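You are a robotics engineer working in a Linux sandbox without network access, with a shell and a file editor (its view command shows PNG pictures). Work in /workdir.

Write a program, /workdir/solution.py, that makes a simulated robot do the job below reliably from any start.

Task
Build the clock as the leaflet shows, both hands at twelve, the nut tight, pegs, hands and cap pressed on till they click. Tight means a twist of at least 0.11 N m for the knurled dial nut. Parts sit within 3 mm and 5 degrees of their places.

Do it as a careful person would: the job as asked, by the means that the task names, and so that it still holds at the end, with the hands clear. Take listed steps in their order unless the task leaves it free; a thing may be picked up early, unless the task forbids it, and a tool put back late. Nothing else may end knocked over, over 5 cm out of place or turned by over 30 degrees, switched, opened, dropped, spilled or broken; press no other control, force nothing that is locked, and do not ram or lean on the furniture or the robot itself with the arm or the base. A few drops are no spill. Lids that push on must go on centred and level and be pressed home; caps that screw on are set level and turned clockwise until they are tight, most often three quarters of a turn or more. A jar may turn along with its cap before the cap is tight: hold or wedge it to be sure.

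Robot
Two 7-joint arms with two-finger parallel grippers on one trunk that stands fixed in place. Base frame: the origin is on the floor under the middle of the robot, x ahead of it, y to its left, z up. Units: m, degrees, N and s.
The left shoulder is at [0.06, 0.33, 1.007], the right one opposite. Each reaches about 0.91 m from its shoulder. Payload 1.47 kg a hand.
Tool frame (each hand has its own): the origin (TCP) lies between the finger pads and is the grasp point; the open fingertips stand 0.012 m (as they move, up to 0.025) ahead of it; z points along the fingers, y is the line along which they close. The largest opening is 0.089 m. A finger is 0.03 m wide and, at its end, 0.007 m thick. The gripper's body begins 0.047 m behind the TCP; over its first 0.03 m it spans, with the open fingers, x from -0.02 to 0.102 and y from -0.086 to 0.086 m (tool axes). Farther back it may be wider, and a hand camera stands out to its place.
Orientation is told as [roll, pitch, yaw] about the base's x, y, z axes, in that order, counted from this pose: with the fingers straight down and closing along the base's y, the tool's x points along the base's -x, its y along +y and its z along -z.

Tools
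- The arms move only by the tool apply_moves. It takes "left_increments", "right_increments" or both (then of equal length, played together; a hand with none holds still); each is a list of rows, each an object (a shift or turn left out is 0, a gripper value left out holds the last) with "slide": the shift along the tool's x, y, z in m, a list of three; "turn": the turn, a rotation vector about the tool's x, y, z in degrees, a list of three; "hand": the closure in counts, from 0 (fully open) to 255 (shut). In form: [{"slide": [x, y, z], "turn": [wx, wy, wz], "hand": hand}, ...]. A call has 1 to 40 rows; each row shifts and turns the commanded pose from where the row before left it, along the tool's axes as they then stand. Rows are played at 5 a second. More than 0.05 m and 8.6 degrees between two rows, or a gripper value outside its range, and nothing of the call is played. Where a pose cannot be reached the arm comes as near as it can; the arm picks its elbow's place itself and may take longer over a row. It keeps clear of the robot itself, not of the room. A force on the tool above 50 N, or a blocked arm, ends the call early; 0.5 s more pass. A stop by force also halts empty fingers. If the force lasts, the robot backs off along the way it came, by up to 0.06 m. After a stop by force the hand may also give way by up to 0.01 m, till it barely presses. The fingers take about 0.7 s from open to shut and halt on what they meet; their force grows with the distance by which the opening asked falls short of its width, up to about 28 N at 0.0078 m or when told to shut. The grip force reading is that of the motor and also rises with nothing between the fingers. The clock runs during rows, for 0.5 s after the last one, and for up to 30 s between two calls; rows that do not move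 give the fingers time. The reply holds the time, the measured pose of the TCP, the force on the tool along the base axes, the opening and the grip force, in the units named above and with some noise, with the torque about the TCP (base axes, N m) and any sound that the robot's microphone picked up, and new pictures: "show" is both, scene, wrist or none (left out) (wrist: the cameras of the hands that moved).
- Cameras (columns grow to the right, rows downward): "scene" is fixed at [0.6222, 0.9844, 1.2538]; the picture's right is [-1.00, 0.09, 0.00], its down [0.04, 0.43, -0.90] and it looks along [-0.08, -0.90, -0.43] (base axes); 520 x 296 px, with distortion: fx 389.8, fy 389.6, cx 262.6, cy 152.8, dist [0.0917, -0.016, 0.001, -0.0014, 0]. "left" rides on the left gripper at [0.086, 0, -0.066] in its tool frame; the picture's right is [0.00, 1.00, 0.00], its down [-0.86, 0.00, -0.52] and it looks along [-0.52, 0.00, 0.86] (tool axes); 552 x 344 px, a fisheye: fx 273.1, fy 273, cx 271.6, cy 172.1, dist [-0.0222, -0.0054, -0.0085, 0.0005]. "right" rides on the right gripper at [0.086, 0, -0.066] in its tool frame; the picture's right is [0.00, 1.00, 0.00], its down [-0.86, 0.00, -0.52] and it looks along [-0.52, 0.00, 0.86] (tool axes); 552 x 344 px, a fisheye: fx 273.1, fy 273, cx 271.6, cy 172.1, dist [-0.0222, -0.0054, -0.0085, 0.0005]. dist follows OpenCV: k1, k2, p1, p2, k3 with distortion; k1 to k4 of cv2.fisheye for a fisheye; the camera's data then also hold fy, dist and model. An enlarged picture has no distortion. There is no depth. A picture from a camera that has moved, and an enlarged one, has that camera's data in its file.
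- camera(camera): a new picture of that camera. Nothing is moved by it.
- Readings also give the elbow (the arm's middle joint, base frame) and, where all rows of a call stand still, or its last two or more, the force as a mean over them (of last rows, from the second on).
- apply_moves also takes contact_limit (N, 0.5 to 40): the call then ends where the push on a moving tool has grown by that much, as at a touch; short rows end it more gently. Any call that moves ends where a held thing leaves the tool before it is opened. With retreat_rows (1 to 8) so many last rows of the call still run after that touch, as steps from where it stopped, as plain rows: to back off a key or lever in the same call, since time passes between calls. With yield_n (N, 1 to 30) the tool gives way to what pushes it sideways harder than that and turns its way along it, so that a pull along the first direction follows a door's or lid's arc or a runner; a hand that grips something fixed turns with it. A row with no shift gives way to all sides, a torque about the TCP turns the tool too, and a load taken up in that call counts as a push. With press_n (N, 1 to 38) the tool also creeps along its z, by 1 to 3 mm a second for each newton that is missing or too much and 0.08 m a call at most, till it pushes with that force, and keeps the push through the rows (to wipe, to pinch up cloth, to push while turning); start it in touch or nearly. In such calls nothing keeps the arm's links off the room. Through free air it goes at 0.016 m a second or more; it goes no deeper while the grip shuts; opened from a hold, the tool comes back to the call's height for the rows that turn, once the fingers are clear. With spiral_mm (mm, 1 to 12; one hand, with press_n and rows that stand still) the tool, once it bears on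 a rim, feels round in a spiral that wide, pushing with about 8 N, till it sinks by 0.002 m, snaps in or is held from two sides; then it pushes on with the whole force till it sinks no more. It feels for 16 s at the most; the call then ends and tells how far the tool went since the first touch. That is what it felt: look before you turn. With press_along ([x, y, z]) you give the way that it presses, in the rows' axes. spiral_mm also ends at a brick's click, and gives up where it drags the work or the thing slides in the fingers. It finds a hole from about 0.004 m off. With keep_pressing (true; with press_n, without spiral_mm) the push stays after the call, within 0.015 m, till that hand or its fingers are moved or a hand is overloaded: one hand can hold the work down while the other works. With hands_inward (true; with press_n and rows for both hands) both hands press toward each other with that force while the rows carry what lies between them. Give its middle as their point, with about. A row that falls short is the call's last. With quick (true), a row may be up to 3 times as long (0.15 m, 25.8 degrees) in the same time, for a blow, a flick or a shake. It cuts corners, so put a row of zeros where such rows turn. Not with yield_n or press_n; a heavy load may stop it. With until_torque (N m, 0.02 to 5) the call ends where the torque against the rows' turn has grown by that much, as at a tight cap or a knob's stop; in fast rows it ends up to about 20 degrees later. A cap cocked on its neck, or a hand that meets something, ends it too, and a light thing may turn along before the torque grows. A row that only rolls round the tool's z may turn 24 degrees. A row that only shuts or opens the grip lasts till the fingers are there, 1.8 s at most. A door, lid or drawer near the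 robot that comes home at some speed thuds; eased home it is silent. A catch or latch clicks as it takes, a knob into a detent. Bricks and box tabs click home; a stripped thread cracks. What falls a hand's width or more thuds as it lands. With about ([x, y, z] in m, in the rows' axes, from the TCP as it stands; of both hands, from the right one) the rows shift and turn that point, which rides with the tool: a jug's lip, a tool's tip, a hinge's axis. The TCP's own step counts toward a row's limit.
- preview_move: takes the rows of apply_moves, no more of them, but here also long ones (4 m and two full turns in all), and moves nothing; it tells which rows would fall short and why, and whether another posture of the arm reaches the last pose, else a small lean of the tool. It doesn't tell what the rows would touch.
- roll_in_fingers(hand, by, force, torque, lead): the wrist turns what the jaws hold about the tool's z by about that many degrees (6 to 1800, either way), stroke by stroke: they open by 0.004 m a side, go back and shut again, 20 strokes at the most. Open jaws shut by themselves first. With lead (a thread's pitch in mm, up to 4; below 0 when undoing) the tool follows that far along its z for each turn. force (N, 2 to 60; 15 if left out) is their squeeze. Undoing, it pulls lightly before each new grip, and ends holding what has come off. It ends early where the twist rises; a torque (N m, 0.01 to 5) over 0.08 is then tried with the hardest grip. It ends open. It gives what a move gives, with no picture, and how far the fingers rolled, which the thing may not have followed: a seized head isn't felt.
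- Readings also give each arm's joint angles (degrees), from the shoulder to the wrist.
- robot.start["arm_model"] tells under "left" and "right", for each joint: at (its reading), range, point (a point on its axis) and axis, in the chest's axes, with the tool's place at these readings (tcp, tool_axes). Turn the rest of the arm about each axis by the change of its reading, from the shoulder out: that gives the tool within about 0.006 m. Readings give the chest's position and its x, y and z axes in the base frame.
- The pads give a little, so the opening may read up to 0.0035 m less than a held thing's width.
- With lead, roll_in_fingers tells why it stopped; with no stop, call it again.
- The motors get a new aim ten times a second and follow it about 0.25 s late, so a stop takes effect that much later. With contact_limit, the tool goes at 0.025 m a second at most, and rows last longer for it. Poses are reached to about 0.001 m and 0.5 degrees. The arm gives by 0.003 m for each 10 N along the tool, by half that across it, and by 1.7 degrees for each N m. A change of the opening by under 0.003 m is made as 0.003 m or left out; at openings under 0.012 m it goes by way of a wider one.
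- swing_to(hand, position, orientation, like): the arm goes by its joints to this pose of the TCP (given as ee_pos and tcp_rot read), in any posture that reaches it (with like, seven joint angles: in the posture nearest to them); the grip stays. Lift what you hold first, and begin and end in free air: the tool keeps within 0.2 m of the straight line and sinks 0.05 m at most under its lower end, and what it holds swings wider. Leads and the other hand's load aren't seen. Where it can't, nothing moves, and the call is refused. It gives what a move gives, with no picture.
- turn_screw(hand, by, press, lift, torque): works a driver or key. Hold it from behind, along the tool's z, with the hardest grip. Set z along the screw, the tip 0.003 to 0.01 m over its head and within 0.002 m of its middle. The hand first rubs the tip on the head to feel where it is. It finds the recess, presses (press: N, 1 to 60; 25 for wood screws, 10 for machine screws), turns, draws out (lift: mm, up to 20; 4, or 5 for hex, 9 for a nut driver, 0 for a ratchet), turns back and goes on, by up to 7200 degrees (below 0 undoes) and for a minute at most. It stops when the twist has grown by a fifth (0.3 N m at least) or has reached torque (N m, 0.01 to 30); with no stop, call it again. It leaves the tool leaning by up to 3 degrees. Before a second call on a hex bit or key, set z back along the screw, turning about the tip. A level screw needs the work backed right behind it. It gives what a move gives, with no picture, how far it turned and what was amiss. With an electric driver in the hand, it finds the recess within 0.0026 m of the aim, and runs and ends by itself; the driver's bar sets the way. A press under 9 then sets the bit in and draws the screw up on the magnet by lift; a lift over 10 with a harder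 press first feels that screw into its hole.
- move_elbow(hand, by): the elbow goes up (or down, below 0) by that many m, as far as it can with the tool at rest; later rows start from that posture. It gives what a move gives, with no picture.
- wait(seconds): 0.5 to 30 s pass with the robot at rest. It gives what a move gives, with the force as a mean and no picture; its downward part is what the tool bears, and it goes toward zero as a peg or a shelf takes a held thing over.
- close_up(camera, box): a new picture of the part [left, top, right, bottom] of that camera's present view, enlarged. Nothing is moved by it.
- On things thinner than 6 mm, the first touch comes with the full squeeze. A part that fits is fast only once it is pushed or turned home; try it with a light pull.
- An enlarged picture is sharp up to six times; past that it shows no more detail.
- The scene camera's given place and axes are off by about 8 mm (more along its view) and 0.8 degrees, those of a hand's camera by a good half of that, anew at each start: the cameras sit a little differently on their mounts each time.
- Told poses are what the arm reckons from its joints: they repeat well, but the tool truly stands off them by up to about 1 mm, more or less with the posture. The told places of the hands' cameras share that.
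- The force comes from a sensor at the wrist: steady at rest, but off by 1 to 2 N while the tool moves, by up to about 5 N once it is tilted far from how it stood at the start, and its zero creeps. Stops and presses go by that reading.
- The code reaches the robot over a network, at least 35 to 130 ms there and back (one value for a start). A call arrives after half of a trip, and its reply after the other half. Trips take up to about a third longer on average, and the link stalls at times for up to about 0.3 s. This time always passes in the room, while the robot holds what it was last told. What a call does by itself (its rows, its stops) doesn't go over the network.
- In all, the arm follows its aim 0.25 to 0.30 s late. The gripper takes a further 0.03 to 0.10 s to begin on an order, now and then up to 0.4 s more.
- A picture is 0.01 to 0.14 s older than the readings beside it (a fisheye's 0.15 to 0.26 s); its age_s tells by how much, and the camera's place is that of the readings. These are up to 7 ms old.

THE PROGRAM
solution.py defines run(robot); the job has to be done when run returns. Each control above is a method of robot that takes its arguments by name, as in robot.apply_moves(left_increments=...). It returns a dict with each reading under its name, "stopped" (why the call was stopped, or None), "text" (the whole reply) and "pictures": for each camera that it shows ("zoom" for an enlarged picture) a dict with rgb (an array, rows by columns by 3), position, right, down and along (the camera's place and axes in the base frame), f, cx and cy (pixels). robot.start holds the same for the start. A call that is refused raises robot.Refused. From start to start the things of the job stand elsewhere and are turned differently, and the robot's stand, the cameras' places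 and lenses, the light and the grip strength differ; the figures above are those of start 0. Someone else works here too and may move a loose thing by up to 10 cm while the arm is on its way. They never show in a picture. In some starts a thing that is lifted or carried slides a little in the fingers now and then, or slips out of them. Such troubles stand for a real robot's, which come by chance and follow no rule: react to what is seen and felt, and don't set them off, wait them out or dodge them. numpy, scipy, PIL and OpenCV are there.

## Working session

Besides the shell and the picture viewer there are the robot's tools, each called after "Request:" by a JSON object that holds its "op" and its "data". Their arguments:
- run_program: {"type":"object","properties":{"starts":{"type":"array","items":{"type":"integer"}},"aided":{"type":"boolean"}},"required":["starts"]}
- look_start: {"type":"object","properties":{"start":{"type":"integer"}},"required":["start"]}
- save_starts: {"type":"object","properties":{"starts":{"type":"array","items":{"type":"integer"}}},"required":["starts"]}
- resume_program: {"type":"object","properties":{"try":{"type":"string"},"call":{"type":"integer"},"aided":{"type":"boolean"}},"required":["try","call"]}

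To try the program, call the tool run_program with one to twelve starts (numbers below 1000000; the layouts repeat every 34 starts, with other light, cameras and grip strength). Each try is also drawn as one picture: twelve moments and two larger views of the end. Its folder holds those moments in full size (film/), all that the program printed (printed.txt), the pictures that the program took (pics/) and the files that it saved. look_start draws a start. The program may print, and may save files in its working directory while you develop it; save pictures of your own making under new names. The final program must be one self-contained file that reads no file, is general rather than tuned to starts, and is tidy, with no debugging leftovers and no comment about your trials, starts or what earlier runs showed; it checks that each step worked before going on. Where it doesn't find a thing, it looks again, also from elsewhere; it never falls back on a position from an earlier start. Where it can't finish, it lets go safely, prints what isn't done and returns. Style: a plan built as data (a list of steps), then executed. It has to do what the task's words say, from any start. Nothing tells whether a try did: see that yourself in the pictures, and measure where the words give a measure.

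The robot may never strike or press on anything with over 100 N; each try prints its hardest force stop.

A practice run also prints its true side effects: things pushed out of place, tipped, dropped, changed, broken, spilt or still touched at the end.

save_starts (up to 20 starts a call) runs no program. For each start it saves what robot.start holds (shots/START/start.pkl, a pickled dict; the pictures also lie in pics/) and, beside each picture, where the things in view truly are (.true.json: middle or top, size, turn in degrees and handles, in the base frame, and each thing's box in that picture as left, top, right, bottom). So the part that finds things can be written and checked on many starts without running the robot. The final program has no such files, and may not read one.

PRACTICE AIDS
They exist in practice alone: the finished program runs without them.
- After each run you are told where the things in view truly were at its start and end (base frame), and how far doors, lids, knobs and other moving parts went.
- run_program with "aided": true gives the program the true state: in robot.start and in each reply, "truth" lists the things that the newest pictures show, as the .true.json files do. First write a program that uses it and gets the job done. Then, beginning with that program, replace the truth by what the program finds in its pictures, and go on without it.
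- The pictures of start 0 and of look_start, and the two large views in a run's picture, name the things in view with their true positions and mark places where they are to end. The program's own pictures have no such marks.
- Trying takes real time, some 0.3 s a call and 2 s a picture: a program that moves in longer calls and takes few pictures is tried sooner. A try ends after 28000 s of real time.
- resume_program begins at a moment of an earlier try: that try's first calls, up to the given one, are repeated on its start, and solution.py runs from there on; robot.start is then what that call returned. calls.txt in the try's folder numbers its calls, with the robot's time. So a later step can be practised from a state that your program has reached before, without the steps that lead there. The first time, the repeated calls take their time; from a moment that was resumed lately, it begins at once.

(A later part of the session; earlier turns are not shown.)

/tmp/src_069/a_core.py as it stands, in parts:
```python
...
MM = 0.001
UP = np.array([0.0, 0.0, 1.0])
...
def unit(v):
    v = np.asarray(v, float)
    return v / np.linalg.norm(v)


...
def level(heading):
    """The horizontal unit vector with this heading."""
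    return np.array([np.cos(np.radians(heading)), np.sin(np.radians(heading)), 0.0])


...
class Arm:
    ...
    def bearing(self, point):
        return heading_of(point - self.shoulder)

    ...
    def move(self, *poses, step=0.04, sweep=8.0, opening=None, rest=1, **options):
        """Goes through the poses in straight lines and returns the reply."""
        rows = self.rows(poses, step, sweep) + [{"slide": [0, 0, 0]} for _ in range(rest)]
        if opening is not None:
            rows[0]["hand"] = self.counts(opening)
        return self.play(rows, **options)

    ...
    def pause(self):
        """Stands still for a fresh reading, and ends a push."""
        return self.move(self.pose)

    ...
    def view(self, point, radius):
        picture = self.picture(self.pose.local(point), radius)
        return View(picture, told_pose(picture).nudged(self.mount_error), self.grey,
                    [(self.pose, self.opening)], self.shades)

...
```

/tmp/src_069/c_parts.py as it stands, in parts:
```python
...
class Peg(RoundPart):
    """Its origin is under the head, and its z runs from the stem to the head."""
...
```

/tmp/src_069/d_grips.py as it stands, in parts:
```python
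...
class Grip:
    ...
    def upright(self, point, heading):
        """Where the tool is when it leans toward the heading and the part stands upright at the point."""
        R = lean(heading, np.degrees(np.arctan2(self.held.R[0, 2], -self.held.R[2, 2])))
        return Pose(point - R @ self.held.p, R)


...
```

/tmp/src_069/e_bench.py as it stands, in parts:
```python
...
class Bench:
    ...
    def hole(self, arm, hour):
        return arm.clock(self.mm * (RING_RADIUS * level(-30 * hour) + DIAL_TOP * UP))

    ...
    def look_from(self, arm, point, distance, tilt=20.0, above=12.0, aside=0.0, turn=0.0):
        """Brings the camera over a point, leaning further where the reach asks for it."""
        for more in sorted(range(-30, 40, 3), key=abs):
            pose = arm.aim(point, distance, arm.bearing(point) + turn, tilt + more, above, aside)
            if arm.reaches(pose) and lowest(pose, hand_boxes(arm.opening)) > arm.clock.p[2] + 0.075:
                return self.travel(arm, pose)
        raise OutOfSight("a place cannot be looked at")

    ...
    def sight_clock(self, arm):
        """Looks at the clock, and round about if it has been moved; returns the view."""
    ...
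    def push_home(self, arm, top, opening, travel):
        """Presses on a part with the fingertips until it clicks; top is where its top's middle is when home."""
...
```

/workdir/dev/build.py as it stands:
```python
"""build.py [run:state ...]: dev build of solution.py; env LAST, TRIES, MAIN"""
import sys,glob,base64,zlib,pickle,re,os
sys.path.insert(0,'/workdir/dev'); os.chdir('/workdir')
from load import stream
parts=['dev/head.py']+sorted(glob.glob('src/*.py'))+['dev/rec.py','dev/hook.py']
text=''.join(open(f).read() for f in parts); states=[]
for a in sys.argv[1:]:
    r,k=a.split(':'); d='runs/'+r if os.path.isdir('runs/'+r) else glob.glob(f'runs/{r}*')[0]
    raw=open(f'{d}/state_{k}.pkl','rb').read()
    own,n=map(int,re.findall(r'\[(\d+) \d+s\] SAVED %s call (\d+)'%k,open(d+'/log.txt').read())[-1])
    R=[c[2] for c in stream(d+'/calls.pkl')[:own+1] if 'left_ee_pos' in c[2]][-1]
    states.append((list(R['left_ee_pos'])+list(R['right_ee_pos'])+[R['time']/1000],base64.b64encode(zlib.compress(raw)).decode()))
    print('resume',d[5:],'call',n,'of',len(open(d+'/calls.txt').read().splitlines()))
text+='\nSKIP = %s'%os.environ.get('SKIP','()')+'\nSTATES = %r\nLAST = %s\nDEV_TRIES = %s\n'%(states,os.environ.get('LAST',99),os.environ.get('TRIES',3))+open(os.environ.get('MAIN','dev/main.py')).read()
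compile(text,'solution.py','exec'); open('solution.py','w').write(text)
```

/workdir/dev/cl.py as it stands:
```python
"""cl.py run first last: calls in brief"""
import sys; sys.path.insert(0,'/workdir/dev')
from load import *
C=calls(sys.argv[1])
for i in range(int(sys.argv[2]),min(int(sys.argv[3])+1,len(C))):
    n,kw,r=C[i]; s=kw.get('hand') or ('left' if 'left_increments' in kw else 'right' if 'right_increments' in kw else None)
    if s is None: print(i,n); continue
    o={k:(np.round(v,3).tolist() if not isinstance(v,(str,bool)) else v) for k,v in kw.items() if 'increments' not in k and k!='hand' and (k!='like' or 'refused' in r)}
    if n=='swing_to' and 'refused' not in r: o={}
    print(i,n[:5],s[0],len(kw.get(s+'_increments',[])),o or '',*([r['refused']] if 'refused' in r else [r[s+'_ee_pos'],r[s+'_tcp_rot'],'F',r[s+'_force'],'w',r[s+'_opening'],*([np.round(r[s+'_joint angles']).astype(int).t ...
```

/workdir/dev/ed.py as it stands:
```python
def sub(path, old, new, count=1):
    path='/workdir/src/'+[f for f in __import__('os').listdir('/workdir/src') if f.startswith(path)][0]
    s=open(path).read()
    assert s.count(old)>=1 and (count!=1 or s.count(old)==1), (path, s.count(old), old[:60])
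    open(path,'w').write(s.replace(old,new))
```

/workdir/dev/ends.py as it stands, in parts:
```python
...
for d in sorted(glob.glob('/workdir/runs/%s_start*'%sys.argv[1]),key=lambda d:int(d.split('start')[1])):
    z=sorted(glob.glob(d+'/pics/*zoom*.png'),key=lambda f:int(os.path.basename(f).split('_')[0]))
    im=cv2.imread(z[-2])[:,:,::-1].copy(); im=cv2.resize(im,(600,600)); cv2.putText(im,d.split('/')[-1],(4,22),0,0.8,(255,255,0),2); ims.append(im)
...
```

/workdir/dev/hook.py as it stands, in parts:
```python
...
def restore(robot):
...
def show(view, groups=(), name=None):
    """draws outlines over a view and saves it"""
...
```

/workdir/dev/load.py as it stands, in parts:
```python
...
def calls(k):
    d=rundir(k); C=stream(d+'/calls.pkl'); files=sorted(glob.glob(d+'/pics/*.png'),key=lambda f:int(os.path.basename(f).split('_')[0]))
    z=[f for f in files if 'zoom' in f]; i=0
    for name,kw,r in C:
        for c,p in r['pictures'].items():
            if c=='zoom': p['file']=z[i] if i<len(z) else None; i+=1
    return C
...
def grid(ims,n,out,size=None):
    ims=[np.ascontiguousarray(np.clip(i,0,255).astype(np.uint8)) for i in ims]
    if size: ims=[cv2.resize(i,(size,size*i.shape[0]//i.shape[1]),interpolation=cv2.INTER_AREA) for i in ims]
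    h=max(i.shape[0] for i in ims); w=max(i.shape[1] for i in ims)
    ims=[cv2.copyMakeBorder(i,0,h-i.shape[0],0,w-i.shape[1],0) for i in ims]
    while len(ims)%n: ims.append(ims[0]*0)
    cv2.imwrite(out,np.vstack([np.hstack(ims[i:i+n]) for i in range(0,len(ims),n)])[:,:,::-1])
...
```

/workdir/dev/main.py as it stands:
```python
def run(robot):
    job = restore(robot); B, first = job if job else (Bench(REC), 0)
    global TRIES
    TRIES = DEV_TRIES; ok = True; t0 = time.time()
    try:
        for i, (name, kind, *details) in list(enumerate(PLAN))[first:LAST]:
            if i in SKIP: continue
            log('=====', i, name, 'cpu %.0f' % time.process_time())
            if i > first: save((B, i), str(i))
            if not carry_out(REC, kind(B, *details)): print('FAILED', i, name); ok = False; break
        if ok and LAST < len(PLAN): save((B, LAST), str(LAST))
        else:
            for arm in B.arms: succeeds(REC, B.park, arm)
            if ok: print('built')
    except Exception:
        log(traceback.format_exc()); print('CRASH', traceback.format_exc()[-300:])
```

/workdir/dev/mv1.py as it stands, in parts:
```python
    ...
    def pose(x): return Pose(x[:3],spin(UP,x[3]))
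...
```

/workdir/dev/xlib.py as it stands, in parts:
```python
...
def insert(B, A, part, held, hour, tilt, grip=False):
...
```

View /workdir/v/a.png

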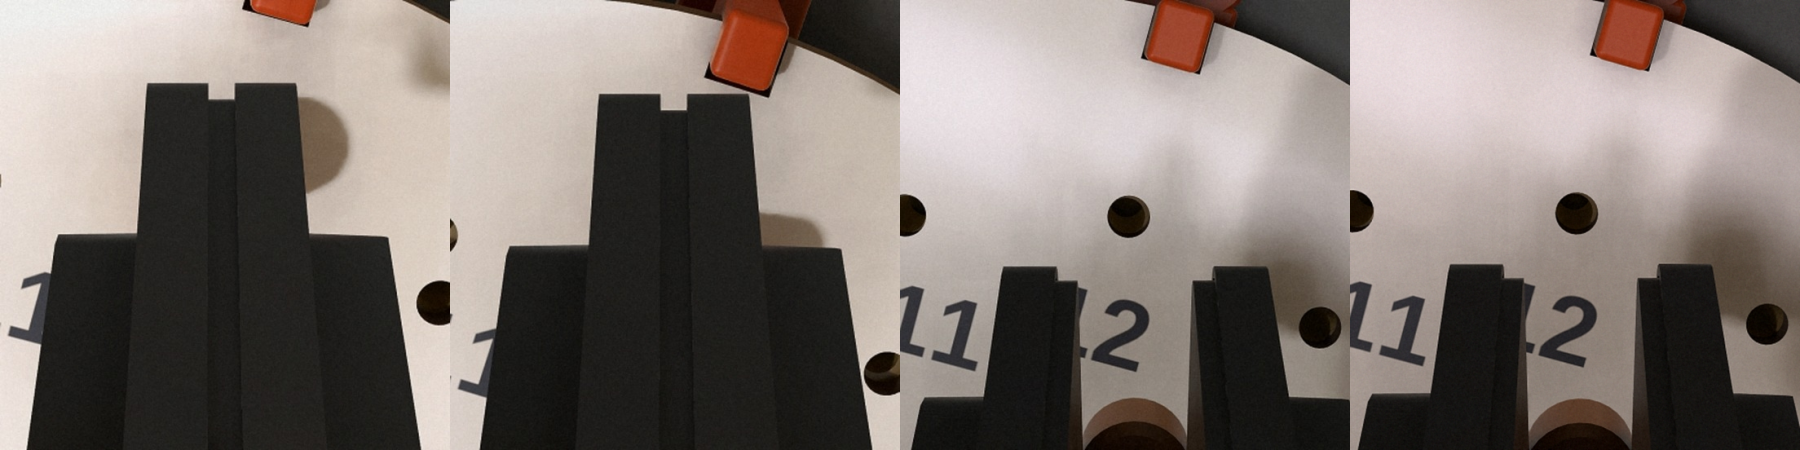

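```bash
cd /workdir && python - <<'E'
import sys; sys.path.insert(0,'dev')
from ed import sub
sub('a','''        """The rest of a push in one go; a far-stretched arm gives so much that the call ends as blocked."""
        with suppress(Trouble):
            self.move(self.pose, rest=12, press_n=load, press_along=(unit(way) @ self.pose.R).tolist())
''','''        """The rest of a push in one go, rocking to and fro so that a part that leans in its hole comes upright."""
        rock = 6 * MM * level(self.bearing(self.pose.p))
        with suppress(Trouble):                        # a stretched arm gives so much that the call ends as blocked
            self.move(*[self.pose] * 6, self.pose + rock, self.pose + -rock, self.pose, step=MM,
                      press_n=load, press_along=(unit(way) @ self.pose.R).tolist())
''')
E
cat > dev/x22.py <<'E'
def run(robot):
    B, _ = restore(robot)
    try:
        for arm in B.arms: arm.pause()
        arm = B.right; B.pegs[12] = 'orange'
        for k in range(3):
            B.sight_clock(arm)
            top = B.hole(arm, 12) + Peg.height * B.mm * UP; arm.clicked = False
            if k == 0:
                B.look_from(arm, top, 0.2, 45, 20, 0, 70); show(arm.view(top, 0.02), [], 'side')
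            print(k, '%.1f' % (1000 * B.push_home(arm, top, 0.0, 0.012)), arm.clicked)
            if arm.clicked: break
        B.sight_clock(arm)
    except Exception:
        print('CRASH', traceback.format_exc()[-600:])
E
sed -i 's/                B.look_from(arm, top, 0.2, 45, 20, 0, 70); show(arm.view(top, 0.02), \[\], .side.)/                if succeeds(REC, B.look_from, arm, top, 0.22, 50, 15, 45): show(arm.view(top, 0.02), [Peg(B.mm, "orange").solid(Pose(B.hole(arm, 12) + 0.004 * UP))], "side")/' dev/x22.py; MAIN=dev/x22.py python dev/build.py 070_start29:6
```

```text
resume 070_start29 call 232 of 1626
```

Request:
{"op": "resume_program", "data": {"try": "069_start29", "call": 323}}

```text
start 29: the program ran to its end; ended at 469 s after 26 calls; force stops 0; side effects: none; picture: runs/072_start29/film.png
truly, at the start (base frame, m): clock case middle [0.74, -0.03, 0.746], turned -83.0 degrees; clock movement middle [0.615, 0.277, 0.762], turned -102.0 degrees; printed clock dial middle [0.761, 0.321, 0.77], turned -102.0 degrees; rubber washer middle [0.622, 0.361, 0.745], turned -102.0 degrees; brass washer middle [0.637, 0.429, 0.745], turned -102.0 degrees; teal hour peg middle [0.614, -0.294, 0.748], turned -90.0 degrees; teal hour peg middle [0.626, -0.362, 0.742], turned 36.0 degrees; orange hour peg middle [0.665, -0.294, 0.748], turned -90.0 degrees; teal hour peg middle [0.666, -0.202, 0.748], turned -90.0 degrees; teal hour peg middle [0.651, -0.149, 0.736], turned 35.0 degrees; orange hour peg middle [0.7, -0.188, 0.747], turned -91.0 degrees; teal hour peg middle [0.665, -0.248, 0.748], turned -90.0 degrees; teal hour peg middle [0.665, -0.341, 0.748], turned -90.0 degrees; orange hour peg middle [0.686, -0.382, 0.742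], turned 34.0 degrees; teal hour peg middle [0.693, -0.267, 0.742], turned 13.0 degrees; teal hour peg middle [0.716, -0.295, 0.748], turned -90.0 degrees
truly, at the end (base frame, m): clock case middle [0.74, -0.03, 0.746], turned -83.0 degrees; clock movement middle [0.729, -0.032, 0.763], turned -83.0 degrees; printed clock dial middle [0.723, -0.033, 0.755], turned -83.0 degrees; rubber washer middle [0.723, -0.033, 0.752], turned -130.0 degrees; brass washer middle [0.637, 0.429, 0.745], turned -102.0 degrees; teal hour peg middle [0.614, -0.294, 0.748], turned -91.0 degrees; teal hour peg middle [0.626, -0.362, 0.742], turned 36.0 degrees; orange hour peg middle [0.665, -0.294, 0.748], turned -91.0 degrees; teal hour peg middle [0.666, -0.202, 0.748], turned -90.0 degrees; teal hour peg middle [0.651, -0.149, 0.736], turned 35.0 degrees; orange hour peg middle [0.7, -0.188, 0.747], turned -91.0 degrees; teal hour peg middle [0.666, -0.248, 0.748], turned -91.0 degrees; teal hour peg middle [0.665, -0.341, 0.748], turned -91.0 degrees; orange hour peg middle [0.687, -0.382, 0.742], turned 34.0 degrees; teal hour peg middle [0.694, -0.267, 0.742], turned 13.0 degrees; teal hour peg middle [0.716, -0.295, 0.748], turned -91.0 degrees
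  trouble: a place cannot be looked at
0 0.9 True
```

```bash
cd /workdir; cat runs/072_start29/log.txt | cut -c1-200; python dev/cl.py 072_start29 6 24 | cut -c1-200
```

```text
[4 430s] clock right [-0.8, -0.4, 0.0] 7.44
[4 430s] TROUBLE a place cannot be looked at
[8 438s] fingertips tilt 22 height 2.8
[20 461s] bore down True [-1.9 -0.4  4.3]
[20 461s] press 0:-0 3:0 5:0.1 8:0.2 10:0.4 12:0.5 15:1.2 17:1.4 19:1.6 21:1.7 24:1.8 27:1.8 [0.0, 0.0, -1.8] True
[26 469s] clock right [0.2, -0.1, 0.0] 7.39
6 apply r 5  [0.7833, -0.0242, 0.8281] [-0.1, 22.0, -157.4] F [0.3, 0.0, 0.1] w 0.0 
7 apply r 5  [0.7836, -0.0236, 0.8095] [0.4, 22.1, -156.8] F [0.5, -0.1, 0.6] w 0.0 
8 apply r 13 {'contact_limit': 2.5} [0.785, -0.0235, 0.7983] [-0.1, 22.0, -157.0] F [0.8, 0.0, 1.2] w 0.0 stopped in row 11 (right hand): the force on the t
9 apply r 4  [0.7845, -0.0237, 0.7983] [-0.2, 22.2, -157.0] F [1.2, 0.9, 4.1] w 0.0 
10 apply r 4  [0.784, -0.0238, 0.7982] [-0.1, 22.4, -157.0] F [2.0, 0.7, 6.1] w 0.0 
11 apply r 4  [0.7843, -0.0237, 0.7981] [-0.1, 22.5, -157.0] F [0.1, -0.3, 9.3] w 0.0 
12 apply r 4  [0.7842, -0.0237, 0.798] [-0.1, 22.8, -157.0] F [0.5, 0.1, 11.7] w 0.0 
13 apply r 4  [0.7841, -0.0238, 0.7979] [-0.1, 23.0, -157.0] F [0.8, 0.1, 13.7] w 0.0 
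14 apply r 4  [0.7838, -0.0239, 0.7972] [-0.1, 23.2, -156.9] F [1.1, -0.3, 16.2] w 0.0 
15 apply r 4  [0.7834, -0.0242, 0.797] [-0.2, 23.4, -157.0] F [1.0, 1.1, 18.0] w 0.0 
16 apply r 4  [0.7837, -0.0242, 0.7968] [-0.1, 23.7, -157.0] F [2.0, 0.6, 20.1] w 0.0 
17 apply r 4  [0.7843, -0.024, 0.7967] [0.0, 24.0, -156.9] F [2.7, 0.5, 22.6] w 0.0 
18 apply r 4  [0.7841, -0.024, 0.7966] [-0.1, 24.2, -156.9] F [2.7, 0.6, 25.0] w 0.0 
19 apply r 4  [0.784, -0.0239, 0.7966] [-0.1, 24.2, -156.9] F [0.7, -0.2, 28.5] w 0.0 
20 apply r 34 {'press_n': 35, 'press_along': [-0.646, -0.009, 0.763]} [0.785, -0.0239, 0.7934] [0.0, 25.4, -156.9] F [-1.9, -0.4, 4.3] w 0.0 stopped in row 34 (right hand): the arm was blocke
21 apply r 6  [0.7943, -0.0211, 0.82] [0.0, 25.5, -157.0] F [0.6, 0.3, 0.8] w 0.0 
22 apply r 6  [0.794, -0.0208, 0.8598] [0.0, 25.5, -156.9] F [0.6, 0.4, 0.8] w 0.0 
23 apply r 1  [0.7939, -0.021, 0.8647] [0.0, 25.5, -156.9] F [0.4, -0.1, 0.7] w 0.0 
24 swing r 0  [0.6672, -0.0581, 0.9341] [0.2, 20.1, -155.9] F [0.8, 0.0, 0.5] w 0.0 
```

```bash
cd /workdir; grep -n "swing_to" runs/069_start29/calls.txt | sed -n '/^3[0-9][0-9]:/p' | tr '\n' ';'; cat runs/069_start26/printed.txt; grep -c "rock = " solution.py
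```

```text
322:322 425.4 s swing_to;326:326 428.9 s swing_to;349:349 464.3 s swing_to;353:353 467.7 s swing_to;377:377 503.9 s swing_to;381:381 507.5 s swing_to;  trouble: the teal peg has moved
  trouble: the teal peg is not in the fingers
  trouble: stopped (right hand): the held thing left the tool; the commanded pose is now the measured one
  trouble: the right arm falls short
  trouble: the right arm falls short
The clock is built.
1
```

View /workdir/runs/069_start26/film.png

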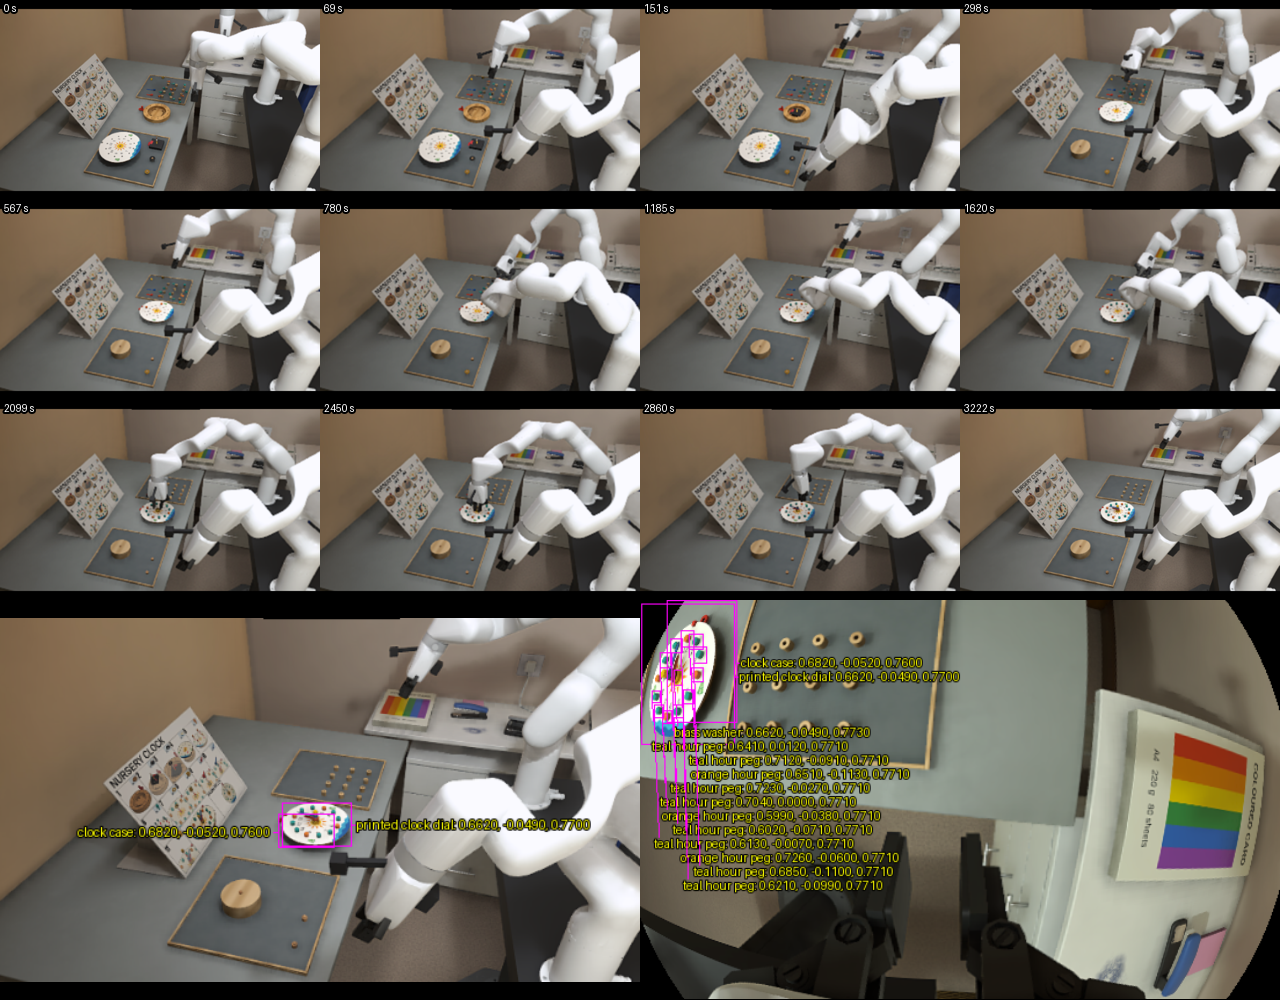

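```bash
cd /workdir && python dev/final.py | grep -v "^unused" && cp solution.py /tmp/final_073.py && diff /tmp/final_069.py solution.py; awk '$2>1950 && $4=="close_up"{printf "%s:%d ",$1,$2}' runs/069_start26/calls.txt
```

```text
never read []
undefined set()
solution.py 2466 lines
565,567c565,569
<         """The rest of a push in one go; a far-stretched arm gives so much that the call ends as blocked."""
<         with suppress(Trouble):
<             self.move(self.pose, rest=12, press_n=load, press_along=(unit(way) @ self.pose.R).tolist())
---
>         """The rest of a push in one go, rocking to and fro so that a part that leans in its hole comes upright."""
>         rock = 6 * MM * level(self.bearing(self.pose.p))
>         with suppress(Trouble):                        # a stretched arm gives so much that the call ends as blocked
>             self.move(*[self.pose] * 6, self.pose + rock, self.pose + -rock, self.pose, step=MM,
>                       press_n=load, press_along=(unit(way) @ self.pose.R).tolist())
1426:1957 1427:1957 1430:1962 1433:1967 1437:1972 1441:1977 1444:1980 1455:1996 1456:1996 1468:2014 1469:2014 1474:2024 1477:2027 1480:2030 1483:2035 1486:2039 1489:2042 1493:2046 1497:2050 1500:2055 1512:2073 1513:2073 1525:2091 1526:2091 1528:2093 1834:2590 1837:2595 1840:2599 1844:2603 1848:2607 1851:2611 1861:2624 1862:2625 1869:2635 1878:2646 1879:2647 1881:2648 1884:2652 1887:2655 1891:2661 1895:2665 1898:2669 1909:2684 1910:2684 1974:2756 1984:2769 1985:2769 1988:2772 1991:2776 1995:2780 1999:2783 2002:2787 2017:2806 2018:2807 2021:2811 2026:2818 2030:2824 2032:2826 2035:2830 2040:2838 2044:2842 2047:2846 2050:2849 2067:2877 2071:2881 2075:2885 2077:2887 2080:2891 2101:2922 2105:2926 2109:2930 2112:2933 2115:2938 2131:2959 2140:2974 2144:2978 2148:2982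 2150:2984 2153:2988 2172:3017 2176:3023 2180:3027 2183:3030 2186:3034 2203:3055 2212:3070 2216:3075 2220:3080 2222:3082 2225:3086 2244:3115 2248:3121 2252:3125 2255:3128 2258:3132 2276:3161 2280:3165 2284:3169 2287:3172 2298:3187 2299:3187 2322:3216 2323:3217 
```

```bash
cd /workdir && python - <<'E'
import sys; sys.path.insert(0,'dev')
from load import *
d='runs/069_start26'
z=sorted(glob.glob(d+'/pics/*zoom*.png'),key=lambda f:int(os.path.basename(f).split('_')[0]))
cu=[int(l.split()[0]) for l in open(d+'/calls.txt') if 'close_up' in l]
ims=[]
for c in (1848,1851,1898,1909,1974,1985,1988,1999,2002,2017,2021,2030,2035,2050,2080,2115,2153,2186,2225,2258,2287):
    im=cv2.resize(cv2.imread(z[cu.index(c)])[:,:,::-1],(260,260),interpolation=cv2.INTER_AREA); cv2.putText(im,str(c),(3,16),0,0.6,(255,255,0),2); ims.append(im)
grid(ims,7,'v/a.png')
E
```

```text
(no output)
```

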